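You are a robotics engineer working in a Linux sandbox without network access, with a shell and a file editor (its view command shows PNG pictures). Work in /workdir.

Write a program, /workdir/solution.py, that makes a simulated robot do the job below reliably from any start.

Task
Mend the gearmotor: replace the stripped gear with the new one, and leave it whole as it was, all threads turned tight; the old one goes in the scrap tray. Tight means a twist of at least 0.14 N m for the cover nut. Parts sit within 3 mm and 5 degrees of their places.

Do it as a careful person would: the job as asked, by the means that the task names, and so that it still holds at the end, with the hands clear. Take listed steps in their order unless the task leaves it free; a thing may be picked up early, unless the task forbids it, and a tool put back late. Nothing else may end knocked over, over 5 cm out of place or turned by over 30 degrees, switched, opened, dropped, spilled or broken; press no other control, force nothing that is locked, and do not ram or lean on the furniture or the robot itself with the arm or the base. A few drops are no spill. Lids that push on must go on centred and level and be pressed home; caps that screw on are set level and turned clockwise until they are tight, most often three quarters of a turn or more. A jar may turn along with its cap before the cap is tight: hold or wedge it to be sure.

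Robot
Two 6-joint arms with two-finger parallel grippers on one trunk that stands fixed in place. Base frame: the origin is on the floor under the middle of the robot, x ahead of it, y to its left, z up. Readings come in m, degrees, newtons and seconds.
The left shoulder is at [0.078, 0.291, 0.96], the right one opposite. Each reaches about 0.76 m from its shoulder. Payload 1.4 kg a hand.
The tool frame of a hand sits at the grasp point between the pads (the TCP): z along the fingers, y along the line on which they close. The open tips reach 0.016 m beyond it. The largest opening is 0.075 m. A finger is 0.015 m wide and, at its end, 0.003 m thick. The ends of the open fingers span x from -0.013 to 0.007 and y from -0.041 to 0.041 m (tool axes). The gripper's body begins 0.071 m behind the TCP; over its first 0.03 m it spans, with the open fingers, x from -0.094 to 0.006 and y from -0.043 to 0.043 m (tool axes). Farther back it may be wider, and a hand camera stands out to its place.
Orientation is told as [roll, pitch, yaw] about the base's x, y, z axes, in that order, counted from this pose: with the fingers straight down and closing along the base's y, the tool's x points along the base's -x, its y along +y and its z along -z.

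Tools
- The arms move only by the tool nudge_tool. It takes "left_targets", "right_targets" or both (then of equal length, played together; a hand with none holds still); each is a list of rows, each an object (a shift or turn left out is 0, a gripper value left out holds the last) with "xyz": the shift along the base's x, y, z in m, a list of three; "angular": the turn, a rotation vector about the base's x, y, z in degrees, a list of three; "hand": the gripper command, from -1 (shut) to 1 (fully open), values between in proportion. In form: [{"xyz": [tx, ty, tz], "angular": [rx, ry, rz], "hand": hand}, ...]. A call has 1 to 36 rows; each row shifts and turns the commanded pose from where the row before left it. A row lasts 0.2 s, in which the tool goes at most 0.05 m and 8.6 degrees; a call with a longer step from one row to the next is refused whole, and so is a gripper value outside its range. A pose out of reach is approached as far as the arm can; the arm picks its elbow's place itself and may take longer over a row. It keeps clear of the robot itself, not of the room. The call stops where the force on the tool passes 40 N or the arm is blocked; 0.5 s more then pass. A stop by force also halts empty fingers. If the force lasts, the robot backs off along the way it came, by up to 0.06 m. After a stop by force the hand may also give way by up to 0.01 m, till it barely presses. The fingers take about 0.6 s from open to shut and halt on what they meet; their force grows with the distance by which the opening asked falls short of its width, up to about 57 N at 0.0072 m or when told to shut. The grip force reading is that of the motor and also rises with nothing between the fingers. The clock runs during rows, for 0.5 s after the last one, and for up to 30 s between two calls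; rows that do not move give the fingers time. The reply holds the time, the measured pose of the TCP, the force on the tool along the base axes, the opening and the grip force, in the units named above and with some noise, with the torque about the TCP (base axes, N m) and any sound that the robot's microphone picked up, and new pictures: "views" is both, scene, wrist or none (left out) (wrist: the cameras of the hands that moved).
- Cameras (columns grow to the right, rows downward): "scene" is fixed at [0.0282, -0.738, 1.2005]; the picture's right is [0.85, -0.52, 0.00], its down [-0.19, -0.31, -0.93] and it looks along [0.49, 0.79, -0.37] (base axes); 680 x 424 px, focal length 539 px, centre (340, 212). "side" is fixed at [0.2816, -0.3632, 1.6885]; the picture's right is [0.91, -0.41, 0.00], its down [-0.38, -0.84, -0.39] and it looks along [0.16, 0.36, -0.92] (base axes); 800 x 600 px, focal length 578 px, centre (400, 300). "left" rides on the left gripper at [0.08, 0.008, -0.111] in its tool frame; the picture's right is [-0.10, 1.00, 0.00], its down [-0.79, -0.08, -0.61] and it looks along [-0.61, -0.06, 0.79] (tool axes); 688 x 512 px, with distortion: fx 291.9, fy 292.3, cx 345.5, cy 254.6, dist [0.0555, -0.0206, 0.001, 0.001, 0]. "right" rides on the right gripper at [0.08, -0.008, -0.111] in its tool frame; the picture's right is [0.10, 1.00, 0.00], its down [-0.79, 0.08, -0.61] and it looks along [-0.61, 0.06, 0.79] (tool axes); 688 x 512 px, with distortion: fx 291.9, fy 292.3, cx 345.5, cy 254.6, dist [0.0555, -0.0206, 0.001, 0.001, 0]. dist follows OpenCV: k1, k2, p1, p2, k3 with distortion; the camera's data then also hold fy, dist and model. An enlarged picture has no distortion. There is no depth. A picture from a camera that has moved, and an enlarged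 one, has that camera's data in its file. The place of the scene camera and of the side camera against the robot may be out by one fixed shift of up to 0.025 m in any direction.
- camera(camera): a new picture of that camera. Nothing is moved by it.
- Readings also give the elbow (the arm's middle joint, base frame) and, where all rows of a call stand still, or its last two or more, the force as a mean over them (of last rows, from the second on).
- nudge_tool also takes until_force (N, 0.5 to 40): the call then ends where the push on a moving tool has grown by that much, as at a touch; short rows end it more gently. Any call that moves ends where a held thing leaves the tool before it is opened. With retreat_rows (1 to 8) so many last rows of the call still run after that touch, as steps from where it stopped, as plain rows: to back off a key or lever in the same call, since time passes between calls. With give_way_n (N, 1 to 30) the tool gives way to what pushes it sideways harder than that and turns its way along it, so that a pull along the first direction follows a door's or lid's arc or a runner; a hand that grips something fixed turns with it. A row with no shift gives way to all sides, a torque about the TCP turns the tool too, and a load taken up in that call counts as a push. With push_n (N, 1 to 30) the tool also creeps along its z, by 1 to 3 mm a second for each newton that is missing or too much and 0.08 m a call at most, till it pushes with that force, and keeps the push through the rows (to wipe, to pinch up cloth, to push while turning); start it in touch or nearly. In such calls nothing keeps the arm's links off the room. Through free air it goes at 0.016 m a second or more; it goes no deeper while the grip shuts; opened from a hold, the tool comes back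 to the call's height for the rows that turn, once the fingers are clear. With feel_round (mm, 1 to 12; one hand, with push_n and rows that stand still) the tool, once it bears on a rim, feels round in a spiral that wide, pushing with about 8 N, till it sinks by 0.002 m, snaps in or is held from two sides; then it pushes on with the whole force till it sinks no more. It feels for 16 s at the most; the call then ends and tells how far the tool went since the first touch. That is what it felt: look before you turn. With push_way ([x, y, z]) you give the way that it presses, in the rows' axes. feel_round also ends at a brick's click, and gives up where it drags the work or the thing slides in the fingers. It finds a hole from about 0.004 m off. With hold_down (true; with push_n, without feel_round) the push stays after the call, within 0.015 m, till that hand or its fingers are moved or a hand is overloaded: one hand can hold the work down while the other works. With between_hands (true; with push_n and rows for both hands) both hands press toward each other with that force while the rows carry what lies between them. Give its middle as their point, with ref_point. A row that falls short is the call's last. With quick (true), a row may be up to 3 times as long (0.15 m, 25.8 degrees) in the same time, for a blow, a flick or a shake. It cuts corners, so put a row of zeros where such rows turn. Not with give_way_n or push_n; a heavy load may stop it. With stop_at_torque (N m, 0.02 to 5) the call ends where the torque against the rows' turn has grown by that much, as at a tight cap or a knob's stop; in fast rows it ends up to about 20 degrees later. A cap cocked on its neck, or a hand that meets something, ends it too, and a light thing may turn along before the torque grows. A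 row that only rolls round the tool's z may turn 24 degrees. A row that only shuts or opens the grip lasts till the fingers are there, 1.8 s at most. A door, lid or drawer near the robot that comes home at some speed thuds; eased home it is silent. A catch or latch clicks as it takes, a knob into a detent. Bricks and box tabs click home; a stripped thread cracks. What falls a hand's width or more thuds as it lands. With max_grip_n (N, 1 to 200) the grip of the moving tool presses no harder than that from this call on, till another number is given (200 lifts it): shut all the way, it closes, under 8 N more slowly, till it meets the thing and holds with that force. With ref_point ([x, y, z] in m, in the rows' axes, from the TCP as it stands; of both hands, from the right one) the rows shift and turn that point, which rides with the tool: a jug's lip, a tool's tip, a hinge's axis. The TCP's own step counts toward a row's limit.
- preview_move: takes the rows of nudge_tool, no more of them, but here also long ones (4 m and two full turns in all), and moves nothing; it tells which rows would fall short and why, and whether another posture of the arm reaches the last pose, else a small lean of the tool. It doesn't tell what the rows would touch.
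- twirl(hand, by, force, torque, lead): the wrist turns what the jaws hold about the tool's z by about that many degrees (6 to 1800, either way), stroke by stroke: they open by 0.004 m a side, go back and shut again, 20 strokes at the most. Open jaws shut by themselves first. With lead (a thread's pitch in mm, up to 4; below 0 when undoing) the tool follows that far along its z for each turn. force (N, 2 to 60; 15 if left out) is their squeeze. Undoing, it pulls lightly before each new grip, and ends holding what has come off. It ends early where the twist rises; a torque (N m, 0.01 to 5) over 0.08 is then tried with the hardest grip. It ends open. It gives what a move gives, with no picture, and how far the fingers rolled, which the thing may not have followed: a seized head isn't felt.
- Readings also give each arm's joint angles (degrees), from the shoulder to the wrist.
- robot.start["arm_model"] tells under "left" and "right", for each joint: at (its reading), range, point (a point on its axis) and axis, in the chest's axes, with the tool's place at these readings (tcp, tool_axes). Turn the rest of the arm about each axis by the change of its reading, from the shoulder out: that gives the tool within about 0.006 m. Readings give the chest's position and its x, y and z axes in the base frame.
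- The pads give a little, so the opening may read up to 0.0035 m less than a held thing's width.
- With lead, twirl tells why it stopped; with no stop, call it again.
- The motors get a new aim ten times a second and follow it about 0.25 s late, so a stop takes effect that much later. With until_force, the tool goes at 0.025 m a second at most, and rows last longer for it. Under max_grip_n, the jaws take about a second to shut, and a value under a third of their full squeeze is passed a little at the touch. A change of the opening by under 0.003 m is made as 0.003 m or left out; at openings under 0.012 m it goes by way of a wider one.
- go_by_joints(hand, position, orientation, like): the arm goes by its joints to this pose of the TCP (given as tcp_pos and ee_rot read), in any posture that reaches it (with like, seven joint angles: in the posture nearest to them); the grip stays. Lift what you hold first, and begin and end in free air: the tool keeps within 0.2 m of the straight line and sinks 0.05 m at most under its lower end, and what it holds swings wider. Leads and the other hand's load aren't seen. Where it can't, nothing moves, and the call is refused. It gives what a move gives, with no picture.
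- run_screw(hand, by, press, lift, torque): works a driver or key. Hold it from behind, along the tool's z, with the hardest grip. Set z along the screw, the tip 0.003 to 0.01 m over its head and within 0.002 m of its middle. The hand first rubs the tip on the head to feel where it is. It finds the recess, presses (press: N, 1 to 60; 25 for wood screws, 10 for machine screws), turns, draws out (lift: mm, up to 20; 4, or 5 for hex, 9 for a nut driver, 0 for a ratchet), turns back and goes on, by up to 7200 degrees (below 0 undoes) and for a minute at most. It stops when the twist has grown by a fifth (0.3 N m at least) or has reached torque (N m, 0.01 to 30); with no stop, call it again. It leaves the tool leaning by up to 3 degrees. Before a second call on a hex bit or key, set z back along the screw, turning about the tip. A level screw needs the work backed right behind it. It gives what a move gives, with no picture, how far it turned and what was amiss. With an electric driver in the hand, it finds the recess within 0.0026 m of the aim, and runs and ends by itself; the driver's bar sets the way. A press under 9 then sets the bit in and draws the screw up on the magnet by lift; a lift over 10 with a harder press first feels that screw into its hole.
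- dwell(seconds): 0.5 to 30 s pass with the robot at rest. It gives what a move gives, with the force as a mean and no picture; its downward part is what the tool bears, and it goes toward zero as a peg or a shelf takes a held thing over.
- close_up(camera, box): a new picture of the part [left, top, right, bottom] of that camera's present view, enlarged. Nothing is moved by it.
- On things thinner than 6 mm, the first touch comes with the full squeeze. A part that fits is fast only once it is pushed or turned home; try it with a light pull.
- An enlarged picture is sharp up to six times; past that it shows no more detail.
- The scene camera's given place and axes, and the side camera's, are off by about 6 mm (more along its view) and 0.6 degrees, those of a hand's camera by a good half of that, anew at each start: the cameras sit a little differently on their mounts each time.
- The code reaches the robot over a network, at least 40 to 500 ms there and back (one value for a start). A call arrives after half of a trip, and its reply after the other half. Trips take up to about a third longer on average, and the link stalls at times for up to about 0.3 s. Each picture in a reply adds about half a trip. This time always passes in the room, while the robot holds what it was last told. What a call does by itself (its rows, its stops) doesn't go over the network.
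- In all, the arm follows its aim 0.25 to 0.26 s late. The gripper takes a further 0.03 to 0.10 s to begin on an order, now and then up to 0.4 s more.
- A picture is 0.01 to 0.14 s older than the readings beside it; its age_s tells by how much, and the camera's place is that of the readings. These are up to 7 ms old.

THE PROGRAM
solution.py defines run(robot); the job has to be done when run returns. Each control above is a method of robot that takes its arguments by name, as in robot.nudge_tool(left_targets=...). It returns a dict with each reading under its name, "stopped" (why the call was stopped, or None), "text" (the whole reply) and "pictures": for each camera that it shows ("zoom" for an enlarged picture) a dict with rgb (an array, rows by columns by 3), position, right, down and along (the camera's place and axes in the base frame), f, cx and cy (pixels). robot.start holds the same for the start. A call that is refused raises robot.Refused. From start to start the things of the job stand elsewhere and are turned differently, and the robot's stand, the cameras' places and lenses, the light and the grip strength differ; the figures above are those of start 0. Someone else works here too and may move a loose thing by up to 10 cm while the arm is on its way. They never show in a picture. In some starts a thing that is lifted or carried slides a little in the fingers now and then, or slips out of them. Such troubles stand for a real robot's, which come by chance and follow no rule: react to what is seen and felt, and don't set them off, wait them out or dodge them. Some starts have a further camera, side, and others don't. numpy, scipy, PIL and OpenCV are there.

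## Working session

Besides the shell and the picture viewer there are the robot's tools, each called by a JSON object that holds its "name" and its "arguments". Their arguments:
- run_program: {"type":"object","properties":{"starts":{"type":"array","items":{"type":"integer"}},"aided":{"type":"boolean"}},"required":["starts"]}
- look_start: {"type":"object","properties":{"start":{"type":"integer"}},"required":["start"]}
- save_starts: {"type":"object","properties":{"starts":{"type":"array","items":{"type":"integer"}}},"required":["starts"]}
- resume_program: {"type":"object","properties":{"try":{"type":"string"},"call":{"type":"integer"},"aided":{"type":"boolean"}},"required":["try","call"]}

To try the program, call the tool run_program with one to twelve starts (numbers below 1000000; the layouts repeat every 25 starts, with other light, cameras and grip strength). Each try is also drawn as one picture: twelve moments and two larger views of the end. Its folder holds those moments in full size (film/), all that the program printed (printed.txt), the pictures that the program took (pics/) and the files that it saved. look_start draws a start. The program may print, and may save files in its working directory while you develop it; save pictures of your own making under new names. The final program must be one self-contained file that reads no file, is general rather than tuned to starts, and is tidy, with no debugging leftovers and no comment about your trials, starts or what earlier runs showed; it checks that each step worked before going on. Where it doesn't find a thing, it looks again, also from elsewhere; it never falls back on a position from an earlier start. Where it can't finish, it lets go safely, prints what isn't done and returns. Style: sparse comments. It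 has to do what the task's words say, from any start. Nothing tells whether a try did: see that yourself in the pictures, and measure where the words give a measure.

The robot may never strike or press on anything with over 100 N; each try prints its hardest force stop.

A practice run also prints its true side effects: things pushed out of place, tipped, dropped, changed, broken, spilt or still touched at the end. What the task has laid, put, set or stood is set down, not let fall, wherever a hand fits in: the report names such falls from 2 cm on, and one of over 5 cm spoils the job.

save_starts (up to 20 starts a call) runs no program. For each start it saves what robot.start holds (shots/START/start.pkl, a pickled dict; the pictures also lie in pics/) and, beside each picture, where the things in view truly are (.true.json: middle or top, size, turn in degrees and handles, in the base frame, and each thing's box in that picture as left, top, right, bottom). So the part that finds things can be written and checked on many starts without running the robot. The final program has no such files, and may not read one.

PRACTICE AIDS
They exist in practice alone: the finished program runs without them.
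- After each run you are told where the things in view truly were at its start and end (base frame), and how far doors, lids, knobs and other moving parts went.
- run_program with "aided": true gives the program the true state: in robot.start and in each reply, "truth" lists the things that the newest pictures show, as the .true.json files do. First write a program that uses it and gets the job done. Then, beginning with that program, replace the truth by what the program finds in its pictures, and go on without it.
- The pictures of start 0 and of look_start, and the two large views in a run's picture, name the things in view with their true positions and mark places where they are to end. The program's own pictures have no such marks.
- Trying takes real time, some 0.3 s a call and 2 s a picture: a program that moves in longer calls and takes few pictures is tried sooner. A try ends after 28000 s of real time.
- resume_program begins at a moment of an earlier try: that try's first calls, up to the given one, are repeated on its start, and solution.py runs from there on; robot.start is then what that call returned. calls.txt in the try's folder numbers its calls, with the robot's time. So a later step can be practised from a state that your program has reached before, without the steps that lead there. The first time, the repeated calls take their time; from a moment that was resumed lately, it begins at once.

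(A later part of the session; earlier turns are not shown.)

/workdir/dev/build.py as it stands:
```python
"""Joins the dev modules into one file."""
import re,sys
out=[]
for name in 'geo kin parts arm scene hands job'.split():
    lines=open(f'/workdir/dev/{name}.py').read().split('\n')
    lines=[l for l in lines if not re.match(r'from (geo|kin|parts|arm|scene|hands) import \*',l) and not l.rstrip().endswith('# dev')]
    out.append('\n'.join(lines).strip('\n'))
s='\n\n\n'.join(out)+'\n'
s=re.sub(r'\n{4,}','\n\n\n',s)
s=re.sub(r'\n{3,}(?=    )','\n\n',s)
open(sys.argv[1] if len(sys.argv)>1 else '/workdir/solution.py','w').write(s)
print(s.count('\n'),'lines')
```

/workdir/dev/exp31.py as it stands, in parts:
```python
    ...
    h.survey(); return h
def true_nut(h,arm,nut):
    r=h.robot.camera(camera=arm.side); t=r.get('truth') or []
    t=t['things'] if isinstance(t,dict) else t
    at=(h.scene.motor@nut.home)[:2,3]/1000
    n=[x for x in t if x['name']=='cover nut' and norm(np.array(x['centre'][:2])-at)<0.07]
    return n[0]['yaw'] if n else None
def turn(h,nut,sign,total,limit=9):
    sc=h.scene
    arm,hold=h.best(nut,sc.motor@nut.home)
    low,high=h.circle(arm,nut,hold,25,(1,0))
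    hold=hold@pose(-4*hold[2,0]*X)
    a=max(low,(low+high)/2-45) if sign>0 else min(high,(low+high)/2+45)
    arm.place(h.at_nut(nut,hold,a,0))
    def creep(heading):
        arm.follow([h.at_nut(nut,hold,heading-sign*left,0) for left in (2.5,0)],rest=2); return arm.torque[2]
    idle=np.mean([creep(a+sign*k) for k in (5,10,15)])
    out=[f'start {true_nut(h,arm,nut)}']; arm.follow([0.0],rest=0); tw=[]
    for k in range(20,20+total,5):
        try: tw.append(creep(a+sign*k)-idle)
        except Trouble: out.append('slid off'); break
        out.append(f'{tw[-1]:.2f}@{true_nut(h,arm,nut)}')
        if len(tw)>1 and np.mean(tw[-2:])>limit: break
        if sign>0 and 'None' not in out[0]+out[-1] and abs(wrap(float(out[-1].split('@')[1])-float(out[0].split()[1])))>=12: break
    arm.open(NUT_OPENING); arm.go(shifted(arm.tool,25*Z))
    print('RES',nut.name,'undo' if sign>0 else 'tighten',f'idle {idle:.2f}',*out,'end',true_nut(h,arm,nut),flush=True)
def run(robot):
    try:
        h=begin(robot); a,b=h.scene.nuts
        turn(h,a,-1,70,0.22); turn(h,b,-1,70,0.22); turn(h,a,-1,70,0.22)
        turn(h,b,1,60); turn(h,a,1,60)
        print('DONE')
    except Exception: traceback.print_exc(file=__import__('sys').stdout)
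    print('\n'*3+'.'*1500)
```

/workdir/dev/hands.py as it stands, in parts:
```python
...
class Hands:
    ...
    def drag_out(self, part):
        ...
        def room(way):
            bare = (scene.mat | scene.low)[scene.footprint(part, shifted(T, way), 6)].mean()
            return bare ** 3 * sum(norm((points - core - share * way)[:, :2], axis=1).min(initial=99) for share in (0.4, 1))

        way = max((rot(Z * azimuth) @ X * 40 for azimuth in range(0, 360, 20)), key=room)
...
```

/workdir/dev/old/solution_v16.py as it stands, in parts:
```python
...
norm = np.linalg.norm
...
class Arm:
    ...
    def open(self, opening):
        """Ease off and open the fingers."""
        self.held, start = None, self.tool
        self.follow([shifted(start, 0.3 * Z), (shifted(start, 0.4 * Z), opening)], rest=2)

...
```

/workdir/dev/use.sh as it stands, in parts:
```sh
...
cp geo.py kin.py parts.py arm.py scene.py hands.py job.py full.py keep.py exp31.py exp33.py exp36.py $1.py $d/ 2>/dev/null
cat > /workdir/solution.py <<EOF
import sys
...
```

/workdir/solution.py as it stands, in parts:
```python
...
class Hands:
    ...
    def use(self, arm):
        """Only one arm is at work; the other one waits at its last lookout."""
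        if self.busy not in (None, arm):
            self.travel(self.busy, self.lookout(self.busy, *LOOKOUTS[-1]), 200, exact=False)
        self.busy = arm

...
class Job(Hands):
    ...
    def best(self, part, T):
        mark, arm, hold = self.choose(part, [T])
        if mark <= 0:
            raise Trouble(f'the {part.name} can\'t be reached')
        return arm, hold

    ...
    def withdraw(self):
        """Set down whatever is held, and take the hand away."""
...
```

```bash
cd /workdir && python - <<'E'
p='/workdir/dev/hands.py'
s=open(p).read()
a='''            return bare ** 3 * sum(norm((points - core - share * way)[:, :2], axis=1).min(initial=99) for share in (0.4, 1))
'''
b='''            gaps = [norm((points - core - share * way)[:, :2], axis=1).min(initial=99) for share in (0.4, 1)]
            return bare ** 3 * sum(gaps)
'''
assert s.count(a)==1
open(p,'w').write(s.replace(a,b))
E
python dev/build.py dev/old/solution_v17.py; python dev/lint.py dev/old/solution_v17.py 2>&1 | tail -5; diff dev/old/solution_v16.py dev/old/solution_v17.py; awk 'length>120' dev/old/solution_v17.py | wc -l; nproc; for d in runs/065_* ; do echo $d $(stat -c '%y' $d/pics/$(ls $d/pics | head -1) | cut -c12-19) $(stat -c '%y' $d/printed.txt | cut -c12-19) $(tail -1 $d/calls.txt); done; grep "STEP" runs/064_start411/printed.txt | tr '\n' ';'; grep "^==" runs/064_start411/printed.txt | tr '\n' ';'; grep -h "STEP" runs/055_start361/printed.txt | tr '\n' ';'; ls -d runs/055_* | wc -l
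```

```text
1881 lines
unused methods set()
unread attrs set()
unknown attrs {'CELL', 'DOUBT'}
long lines []
dev []
1371c1371
<         self.seize(arm, part, hold, lambda T: facing(T) @ grasp)
---
>         self.lift(arm, part, self.seize(arm, part, lambda T: facing(T) @ grasp) @ hold)
1373,1374c1373,1374
<     def seize(self, arm, part, hold, grasp):
<         """Close in on a part and lift it. The grasp gives the hand's pose for the part's, which each look corrects."""
---
>     def seize(self, arm, part, grasp):
>         """Shut the hand on a part. The grasp gives the hand's pose for the part's, which each look corrects."""
1385c1385
<         self.lift(arm, part, over(0) @ hold)
---
>         return over(0)
1467c1467
<                     self.seize(arm, part, hold, grasp)
---
>                     self.lift(arm, part, self.seize(arm, part, grasp) @ hold)
1469,1470c1469,1498
<         part.lose(T)
<         raise Trouble(f'the fallen {part.name} can\'t be reached')
---
>         self.drag_out(part)
> 
>     def drag_out(self, part):
>         """Pinch a hemmed-in part wherever the fingers fit, and draw it along the bench into the open."""
>         scene, T, options = self.scene, part.T, []
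>         points, core = scene.obstacles(T[:3, 3], [part]), apply(T, part.core)
> 
>         def room(way):
>             bare = (scene.mat | scene.low)[scene.footprint(part, shifted(T, way), 6)].mean()
>             gaps = [norm((points - core - share * way)[:, :2], axis=1).min(initial=99) for share in (0.4, 1)]
>             return bare ** 3 * sum(gaps)
> 
>         way = max((rot(Z * azimuth) @ X * 40 for azimuth in range(0, 360, 20)), key=room)
>         for arm, heading, pitch in itertools.product(self.ready, range(0, 360, 15), PITCHES):
>             H = self.astride(part, heading, pitch, T)
>             slack = min(arm.slack(H), arm.slack(shifted(H, way)), arm.slack(self.aloft(arm, H)) + 5, 15)
>             if slack > 2:
>                 clear = min(8, *(hand_clearance(G, part.width + 11, points) for G in (H, shifted(H, way))))
>                 if clear > 1.5:
>                     grasp = functools.partial(self.astride, part, heading, pitch)
>                     options.append((slack / 15 + clear / 8 - abs(pitch) / 100, arm, grasp))
>         if not options or apply(T, part.points)[:, 2].min() > BENCH + 12:
>             part.lose(T)
>             raise Trouble(f'the fallen {part.name} can\'t be reached')
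>         _, arm, grasp = max(options, key=rank)
>         self.seize(arm, part, grasp)
>         part.lose(shifted(part.T, way), True)
>         arm.go(shifted(arm.tool, way + 2 * Z), 20)
>         arm.open(part.width + 11)
>         arm.go(shifted(arm.tool, 30 * Z))
0
2
runs/065_start411 00:00:00 18:05:35 837 1328.8 s nudge_tool
runs/065_start428 00:00:00 18:07:42 887 1636.8 s nudge_tool
runs/065_start438 00:00:00 18:13:17 876 1638.9 s nudge_tool
runs/065_start439 00:00:00 18:11:48 848 1370.6 s nudge_tool
runs/065_start441 00:00:00 17:48:26 831 1296.8 s nudge_tool
runs/065_start442 00:00:00 17:48:59 777 1257.7 s nudge_tool
runs/065_start444 00:00:00 17:54:19 165 245.9 s nudge_tool
runs/065_start448 00:00:00 17:48:28 829 1367.6 s nudge_tool
runs/065_start450 00:00:00 17:47:59 832 1812.9 s nudge_tool
runs/065_start452 00:00:00 18:10:02 876 1632.1 s nudge_tool
runs/065_start461 00:00:00 17:49:02 820 1349.1 s nudge_tool
runs/065_start486 00:00:00 17:48:58 834 1493.7 s nudge_tool
STEP 0 call 50;STEP 1 call 92;STEP 2 call 147;STEP 3 call 168;STEP 4 call 187;STEP 5 call 206;STEP 6 call 225;STEP 7 call 244;STEP 8 call 336;STEP 9 call 378;STEP 10 call 400;STEP 11 call 422;STEP 12 call 446;STEP 13 call 469;12
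```

```bash
cd /workdir && for d in runs/065_* ; do echo $d $(stat -c '%y' $d/calls.txt | cut -c12-19) $(stat -c '%y' $d/film.png | cut -c12-19) $(tail -1 $d/calls.txt); done; for n in $(seq 40 64); do ds=$(ls -d runs/0${n}_* 2>/dev/null); c=$(echo $ds | wc -w); d=$(echo $ds | cut -d' ' -f1); [ $c -gt 0 ] && echo $n n=$c $(stat -c '%w' $d | cut -c12-19) $(stat -c '%y' $d/film.png | cut -c12-19) $(tail -1 $d/calls.txt); done
```

```text
runs/065_start411 00:00:00 00:00:00 837 1328.8 s nudge_tool
runs/065_start428 00:00:00 00:00:00 887 1636.8 s nudge_tool
runs/065_start438 00:00:00 00:00:00 876 1638.9 s nudge_tool
runs/065_start439 00:00:00 00:00:00 848 1370.6 s nudge_tool
runs/065_start441 00:00:00 00:00:00 831 1296.8 s nudge_tool
runs/065_start442 00:00:00 00:00:00 777 1257.7 s nudge_tool
runs/065_start444 00:00:00 00:00:00 165 245.9 s nudge_tool
runs/065_start448 00:00:00 00:00:00 829 1367.6 s nudge_tool
runs/065_start450 00:00:00 00:00:00 832 1812.9 s nudge_tool
runs/065_start452 00:00:00 00:00:00 876 1632.1 s nudge_tool
runs/065_start461 00:00:00 00:00:00 820 1349.1 s nudge_tool
runs/065_start486 00:00:00 00:00:00 834 1493.7 s nudge_tool
40 n=12 07:56:20 00:00:00 587 1200.6 s nudge_tool
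41 n=1 07:56:21 00:00:00 754 1371.3 s nudge_tool
42 n=1 07:56:21 00:00:00 728 1418.6 s nudge_tool
43 n=1 07:56:21 00:00:00 711 1207.3 s nudge_tool
44 n=1 07:56:22 00:00:00 779 1266.0 s camera
45 n=1 07:56:22 00:00:00 872 1701.8 s camera
46 n=12 07:57:00 00:00:00 801 1307.4 s nudge_tool
47 n=12 07:57:06 00:00:00 471 682.1 s nudge_tool
48 n=12 08:01:25 00:00:00 788 1532.1 s nudge_tool
49 n=12 08:51:25 00:00:00 739 1290.4 s nudge_tool
50 n=12 09:27:48 00:00:00 739 1303.2 s nudge_tool
51 n=1 10:14:29 00:00:00 848 1466.8 s nudge_tool
52 n=1 10:52:16 00:00:00 851 1468.1 s camera
53 n=1 10:56:56 00:00:00 864 1406.1 s camera
54 n=1 11:30:10 00:00:00 977 1663.5 s camera
55 n=12 12:26:59 00:00:00 896 1790.8 s nudge_tool
56 n=1 13:20:34 00:00:00 469 849.2 s close_up
57 n=1 13:41:01 00:00:00 538 927.2 s camera
58 n=1 13:45:51 00:00:00 740 1626.5 s nudge_tool
59 n=1 14:06:39 00:00:00 673 1398.2 s nudge_tool
60 n=1 14:23:10 00:00:00 650 1270.6 s nudge_tool
61 n=12 14:39:25 00:00:00 764 1314.0 s nudge_tool
62 n=12 15:21:08 00:00:00 733 1164.9 s nudge_tool
63 n=12 16:03:57 00:00:00 788 1297.8 s nudge_tool
64 n=12 16:54:09 00:00:00 902 1639.4 s nudge_tool
```

```bash
cd /workdir && python - <<'E'
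s=open('dev/old/solution_v17.py').read()
e=open('dev/exp31.py').read()
test=e[e.index('def true_nut'):e.index('def run(robot)')].replace('def turn(','def undo_test(')
assert 'def undo_test' not in s and 'def true_nut' not in s
s+='\n\n'+test+'''
MADE=[]
class Job(Job):
    def __init__(self,robot):
        super().__init__(robot); MADE.append(self)
whole_job=run
def run(robot):
    import traceback,sys
    whole_job(robot)
    print('RES job returned',flush=True)
    try:
        h=MADE[0]
        for nut in h.scene.nuts:
            arm,hold=h.best(nut,h.scene.motor@nut.home); h.use(arm)
            undo_test(h,nut,1,45)
        h.withdraw()
    except Exception: traceback.print_exc(file=sys.stdout)
'''
open('solution.py','w').write(s)
E
python -c "import solution; print('ok')"; sed -n '/    def circle/,/^    def [a-z_]*(.*\n/p' dev/old/solution_v17.py | head -22
```

```text
ok
    def circle(self, arm, nut, hold, rise, ends):
        """Come over a stud and look at the motor from the middle and both ends of the stroke."""
        self.use(arm)
        self.travel(arm, self.at_nut(nut, hold, np.mean(self.stroke(arm, nut, hold)), rise), exact=False,
                    opening=NUT_OPENING if arm.held is None else None)
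        self.scene.fix(arm, [arm.look()])
        for end in ends:
            arm.follow(self.arc(arm, nut, hold, self.stroke(arm, nut, hold)[end], rise), quick=True)
            self.scene.fix(arm, [arm.look()])
        low, high = self.stroke(arm, nut, hold)
        if high - low < 40:
            raise Trouble(f'the {nut.name} is out of reach')
        return low, high

    def regrip(self, arm, nut, hold, heading):
        steps = self.arc(arm, nut, hold, heading, nut.rise)
        arm.follow([NUT_OPENING] + steps + [shifted(steps[-1], 0.2 * Z), 0.0], quick=True, rest=0)
        self.confirm(arm, nut)
        arm.command[2, 3] -= 0.5 * arm.miss(steps[-1])[2]  # keeps the fingers from creeping up or down the nut

    def comes_off(self, arm, nut, hold, heading):
        """Pull lightly on the gripped nut."""
```

{"name": "run_program", "arguments": {"starts": [411,444,453,457,466], "aided": true}}

```text
start 411: the program ran to its end; ended at 1509 s after 947 calls; force stops 0; side effects: none; picture: runs/068_start411/film.png
truly, at the start (base frame, m): new gear middle [0.483, -0.089, 0.747], turned -26.0 degrees; black gear middle [0.51, 0.211, 0.807], turned -90.0 degrees; blue gear middle [0.51, 0.185, 0.814], turned -90.0 degrees; gold gear middle [0.51, 0.158, 0.821], turned -90.0 degrees; output gear middle [0.51, 0.129, 0.839], turned -90.0 degrees; gear cover plate middle [0.51, 0.18, 0.841], turned -90.0 degrees; cover nut middle [0.51, 0.278, 0.845], turned -90.0 degrees; cover nut middle [0.51, 0.082, 0.845], turned -90.0 degrees; stripped gear middle [0.51, 0.237, 0.8], turned -90.0 degrees; scrap tray top [0.51, -0.2, 0.744], turned -90.0 degrees; scrap tray middle [0.51, -0.2, 0.757], turned -90.0 degrees
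truly, at the end (base frame, m): black gear middle [0.51, 0.211, 0.807], turned -88.0 degrees; blue gear middle [0.51, 0.185, 0.814], turned -82.0 degrees; gold gear middle [0.51, 0.158, 0.821], turned -85.0 degrees; output gear middle [0.51, 0.129, 0.839], turned -91.0 degrees; gear cover plate middle [0.51, 0.179, 0.841], turned -90.0 degrees; cover nut middle [0.51, 0.278, 0.845], turned -86.0 degrees; cover nut middle [0.51, 0.082, 0.845], turned -82.0 degrees; stripped gear middle [0.512, -0.207, 0.751], turned -27.0 degrees; scrap tray top [0.51, -0.2, 0.744], turned -90.0 degrees; scrap tray middle [0.51, -0.2, 0.757], turned -90.0 degrees
Trouble: stopped in row 6 (left hand): the held thing left the tool; the commanded pose is now the measured one.
Trouble: the second nut lies otherwise than it seemed.
RES job returned
RES first nut undo idle -0.02 start -103.0 -0.11@-103.0 -0.25@-102.0 -0.33@-101.0 -0.36@-97.0 -0.27@-92.0 -0.25@-86.0 end -86.0
RES second nut undo idle -0.03 start -98.0 -0.14@-97.0 -0.18@-96.0 -0.23@-92.0 -0.18@-87.0 -0.21@-82.0 end -82.0

start 444: the program ran to its end; ended at 1442 s after 891 calls; force stops 0; side effects: none; picture: runs/068_start444/film.png
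truly, at the start (base frame, m): new gear middle [0.436, 0.145, 0.747], turned -44.0 degrees; black gear middle [0.51, 0.161, 0.807], turned -90.0 degrees; blue gear middle [0.51, 0.135, 0.814], turned -90.0 degrees; gold gear middle [0.51, 0.108, 0.821], turned -90.0 degrees; output gear middle [0.51, 0.079, 0.839], turned -90.0 degrees; gear cover plate middle [0.51, 0.13, 0.841], turned -90.0 degrees; cover nut middle [0.51, 0.228, 0.845], turned -90.0 degrees; cover nut middle [0.51, 0.032, 0.845], turned -90.0 degrees; stripped gear middle [0.51, 0.187, 0.8], turned -90.0 degrees; scrap tray top [0.551, -0.093, 0.744], turned -51.0 degrees; scrap tray middle [0.551, -0.093, 0.757], turned -51.0 degrees
truly, at the end (base frame, m): new gear middle [0.51, 0.187, 0.8], turned -13.0 degrees; black gear middle [0.51, 0.161, 0.807], turned -86.0 degrees; blue gear middle [0.51, 0.135, 0.814], turned -90.0 degrees; gold gear middle [0.51, 0.107, 0.821], turned -99.0 degrees; output gear middle [0.51, 0.079, 0.839], turned -90.0 degrees; gear cover plate middle [0.511, 0.13, 0.841], turned -90.0 degrees; cover nut middle [0.51, 0.228, 0.845], turned -176.0 degrees; cover nut middle [0.51, 0.032, 0.845], turned -74.0 degrees; stripped gear middle [0.543, -0.08, 0.751], turned -153.0 degrees; scrap tray top [0.551, -0.093, 0.744], turned -51.0 degrees
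RES job returned
RES first nut undo idle -0.01 start 172.0 -0.14@172.0 -0.10@173.0 -0.08@173.0 -0.21@173.0 -0.33@174.0 -0.32@179.0 -0.30@-176.0 end -176.0
RES second nut undo idle -0.01 start -86.0 -0.18@-85.0 -0.18@-85.0 -0.05@-85.0 -0.10@-84.0 -0.27@-84.0 -0.30@-80.0 -0.23@-76.0 -0.29@-75.0 -0.15@-74.0 end -74.0

start 453: the program ran to its end; ended at 1491 s after 906 calls; force stops 0; side effects: none; picture: runs/068_start453/film.png
truly, at the start (base frame, m): new gear middle [0.382, 0.076, 0.747], turned 103.0 degrees; black gear middle [0.51, 0.161, 0.807], turned -90.0 degrees; blue gear middle [0.51, 0.135, 0.814], turned -90.0 degrees; gold gear middle [0.51, 0.108, 0.821], turned -90.0 degrees; output gear middle [0.51, 0.079, 0.839], turned -90.0 degrees; gear cover plate middle [0.51, 0.13, 0.841], turned -90.0 degrees; cover nut middle [0.51, 0.228, 0.845], turned -90.0 degrees; cover nut middle [0.51, 0.032, 0.845], turned -90.0 degrees; stripped gear middle [0.51, 0.187, 0.8], turned -90.0 degrees; scrap tray top [0.51, -0.25, 0.744], turned -90.0 degrees; scrap tray middle [0.51, -0.25, 0.757], turned -90.0 degrees
truly, at the end (base frame, m): new gear middle [0.51, 0.187, 0.8], turned -1.0 degrees; black gear middle [0.51, 0.161, 0.807], turned -88.0 degrees; blue gear middle [0.51, 0.135, 0.814], turned -29.0 degrees; gold gear middle [0.51, 0.107, 0.821], turned -85.0 degrees; output gear middle [0.51, 0.079, 0.839], turned -90.0 degrees; gear cover plate middle [0.509, 0.13, 0.841], turned -90.0 degrees; cover nut middle [0.51, 0.228, 0.845], turned 175.0 degrees; cover nut middle [0.51, 0.032, 0.845], turned -146.0 degrees; stripped gear middle [0.511, -0.25, 0.751], turned -25.0 degrees; scrap tray top [0.51, -0.25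, 0.744], turned -90.0 degrees; scrap tray middle [0.51, -0.25, 0.757], turned -90.0 degrees
RES job returned
RES first nut undo idle 0.00 start 159.0 -0.23@160.0 -0.39@160.0 -0.35@165.0 -0.34@170.0 -0.28@175.0 end 175.0
RES second nut undo idle -0.03 start -152.0 -0.15@-151.0 -0.14@-151.0 -0.09@-151.0 -0.22@-150.0 -0.30@-149.0 -0.31@-148.0 -0.26@-147.0 -0.16@-147.0 -0.14@-146.0 end -146.0

start 457: the program ran to its end; ended at 1484 s after 880 calls; force stops 0; side effects: none; picture: runs/068_start457/film.png
truly, at the start (base frame, m): new gear middle [0.293, -0.207, 0.747], turned 95.0 degrees; black gear middle [0.46, 0.111, 0.807], turned -90.0 degrees; blue gear middle [0.46, 0.085, 0.814], turned -90.0 degrees; gold gear middle [0.46, 0.058, 0.821], turned -90.0 degrees; output gear middle [0.46, 0.029, 0.839], turned -90.0 degrees; gear cover plate middle [0.46, 0.08, 0.841], turned -90.0 degrees; cover nut middle [0.46, 0.178, 0.845], turned -90.0 degrees; cover nut middle [0.46, -0.018, 0.845], turned -90.0 degrees; stripped gear middle [0.46, 0.137, 0.8], turned -90.0 degrees; scrap tray top [0.46, -0.3, 0.744], turned -90.0 degrees; scrap tray middle [0.46, -0.3, 0.757], turned -90.0 degrees
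truly, at the end (base frame, m): new gear middle [0.46, 0.137, 0.8], turned 20.0 degrees; black gear middle [0.46, 0.111, 0.807], turned -85.0 degrees; blue gear middle [0.46, 0.085, 0.814], turned -97.0 degrees; gold gear middle [0.46, 0.058, 0.821], turned -96.0 degrees; output gear middle [0.46, 0.029, 0.839], turned -90.0 degrees; gear cover plate middle [0.46, 0.08, 0.841], turned -90.0 degrees; cover nut middle [0.46, 0.178, 0.845], turned -81.0 degrees; cover nut middle [0.46, -0.018, 0.845], turned -141.0 degrees; stripped gear middle [0.462, -0.303, 0.751], turned -109.0 degrees; scrap tray top [0.46, -0.3, 0.744], turned -90.0 degrees; scrap tray middle [0.46, -0.3, 0.757], turned -90.0 degrees
RES job returned
RES first nut undo idle -0.01 start -85.0 -0.04@-85.0 -0.16@-85.0 -0.26@-84.0 -0.27@-83.0 -0.24@-82.0 -0.17@-82.0 -0.12@-81.0 -0.09@-81.0 -0.24@-81.0 end -81.0
RES second nut undo idle -0.02 start -146.0 -0.09@-146.0 -0.07@-146.0 -0.15@-145.0 -0.29@-144.0 -0.31@-143.0 -0.26@-143.0 -0.15@-142.0 -0.05@-142.0 -0.09@-141.0 end -141.0

start 466: the program ran to its end; ended at 1409 s after 899 calls; force stops 0; side effects: none; picture: runs/068_start466/film.png
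truly, at the start (base frame, m): new gear middle [0.472, -0.338, 0.751], turned 100.0 degrees; black gear middle [0.51, -0.211, 0.807], turned -135.0 degrees; blue gear middle [0.491, -0.23, 0.814], turned -135.0 degrees; gold gear middle [0.472, -0.249, 0.821], turned -135.0 degrees; output gear middle [0.452, -0.27, 0.839], turned -135.0 degrees; gear cover plate middle [0.488, -0.233, 0.841], turned -135.0 degrees; cover nut middle [0.557, -0.164, 0.845], turned -135.0 degrees; cover nut middle [0.419, -0.303, 0.845], turned -135.0 degrees; stripped gear middle [0.528, -0.193, 0.8], turned -135.0 degrees; scrap tray top [0.219, -0.502, 0.744], turned -135.0 degrees; scrap tray middle [0.219, -0.502, 0.757], turned -135.0 degrees; leaflet middle [0.649, -0.478, 0.873], turned -149.0 degrees
truly, at the end (base frame, m): new gear middle [0.528, -0.193, 0.8], turned -169.0 degrees; black gear middle [0.51, -0.211, 0.807], turned -137.0 degrees; blue gear middle [0.492, -0.23, 0.814], turned -134.0 degrees; gold gear middle [0.472, -0.249, 0.821], turned -140.0 degrees; output gear middle [0.452, -0.27, 0.839], turned -135.0 degrees; gear cover plate middle [0.488, -0.233, 0.841], turned -135.0 degrees; cover nut middle [0.557, -0.164, 0.845], turned 127.0 degrees; cover nut middle [0.419, -0.303, 0.845], turned -120.0 degrees; stripped gear middle [0.217, -0.498, 0.751], turned 70.0 degrees; scrap tray top [0.219, -0.502, 0.744], turned -135.0 degrees; scrap tray middle [0.219, -0.502, 0.757], turned -135.0 degrees; leaflet middle [0.649, -0.478, 0.873], turned -149.0 degrees
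RES job returned
RES first nut undo idle -0.02 start 112.0 -0.26@113.0 -0.20@113.0 -0.13@114.0 -0.08@114.0 -0.09@115.0 -0.20@115.0 -0.24@117.0 -0.26@122.0 -0.17@127.0 end 127.0
RES second nut undo idle 0.01 start -124.0 -0.18@-124.0 -0.11@-124.0 -0.11@-123.0 -0.27@-123.0 -0.35@-122.0 -0.29@-121.0 -0.34@-121.0 -0.19@-120.0 -0.11@-120.0 end -120.0
```

```bash
cd /workdir && cp dev/old/solution_v17.py solution.py; for d in runs/068_*; do echo $d; cut -c1-260 $d/printed.txt; done
```

```text
runs/068_start411
Trouble: stopped in row 6 (left hand): the held thing left the tool; the commanded pose is now the measured one.
Trouble: the second nut lies otherwise than it seemed.
RES job returned
RES first nut undo idle -0.02 start -103.0 -0.11@-103.0 -0.25@-102.0 -0.33@-101.0 -0.36@-97.0 -0.27@-92.0 -0.25@-86.0 end -86.0
RES second nut undo idle -0.03 start -98.0 -0.14@-97.0 -0.18@-96.0 -0.23@-92.0 -0.18@-87.0 -0.21@-82.0 end -82.0
runs/068_start444
RES job returned
RES first nut undo idle -0.01 start 172.0 -0.14@172.0 -0.10@173.0 -0.08@173.0 -0.21@173.0 -0.33@174.0 -0.32@179.0 -0.30@-176.0 end -176.0
RES second nut undo idle -0.01 start -86.0 -0.18@-85.0 -0.18@-85.0 -0.05@-85.0 -0.10@-84.0 -0.27@-84.0 -0.30@-80.0 -0.23@-76.0 -0.29@-75.0 -0.15@-74.0 end -74.0
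runs/068_start453
RES job returned
RES first nut undo idle 0.00 start 159.0 -0.23@160.0 -0.39@160.0 -0.35@165.0 -0.34@170.0 -0.28@175.0 end 175.0
RES second nut undo idle -0.03 start -152.0 -0.15@-151.0 -0.14@-151.0 -0.09@-151.0 -0.22@-150.0 -0.30@-149.0 -0.31@-148.0 -0.26@-147.0 -0.16@-147.0 -0.14@-146.0 end -146.0
runs/068_start457
RES job returned
RES first nut undo idle -0.01 start -85.0 -0.04@-85.0 -0.16@-85.0 -0.26@-84.0 -0.27@-83.0 -0.24@-82.0 -0.17@-82.0 -0.12@-81.0 -0.09@-81.0 -0.24@-81.0 end -81.0
RES second nut undo idle -0.02 start -146.0 -0.09@-146.0 -0.07@-146.0 -0.15@-145.0 -0.29@-144.0 -0.31@-143.0 -0.26@-143.0 -0.15@-142.0 -0.05@-142.0 -0.09@-141.0 end -141.0
runs/068_start466
RES job returned
RES first nut undo idle -0.02 start 112.0 -0.26@113.0 -0.20@113.0 -0.13@114.0 -0.08@114.0 -0.09@115.0 -0.20@115.0 -0.24@117.0 -0.26@122.0 -0.17@127.0 end 127.0
RES second nut undo idle 0.01 start -124.0 -0.18@-124.0 -0.11@-124.0 -0.11@-123.0 -0.27@-123.0 -0.35@-122.0 -0.29@-121.0 -0.34@-121.0 -0.19@-120.0 -0.11@-120.0 end -120.0
```

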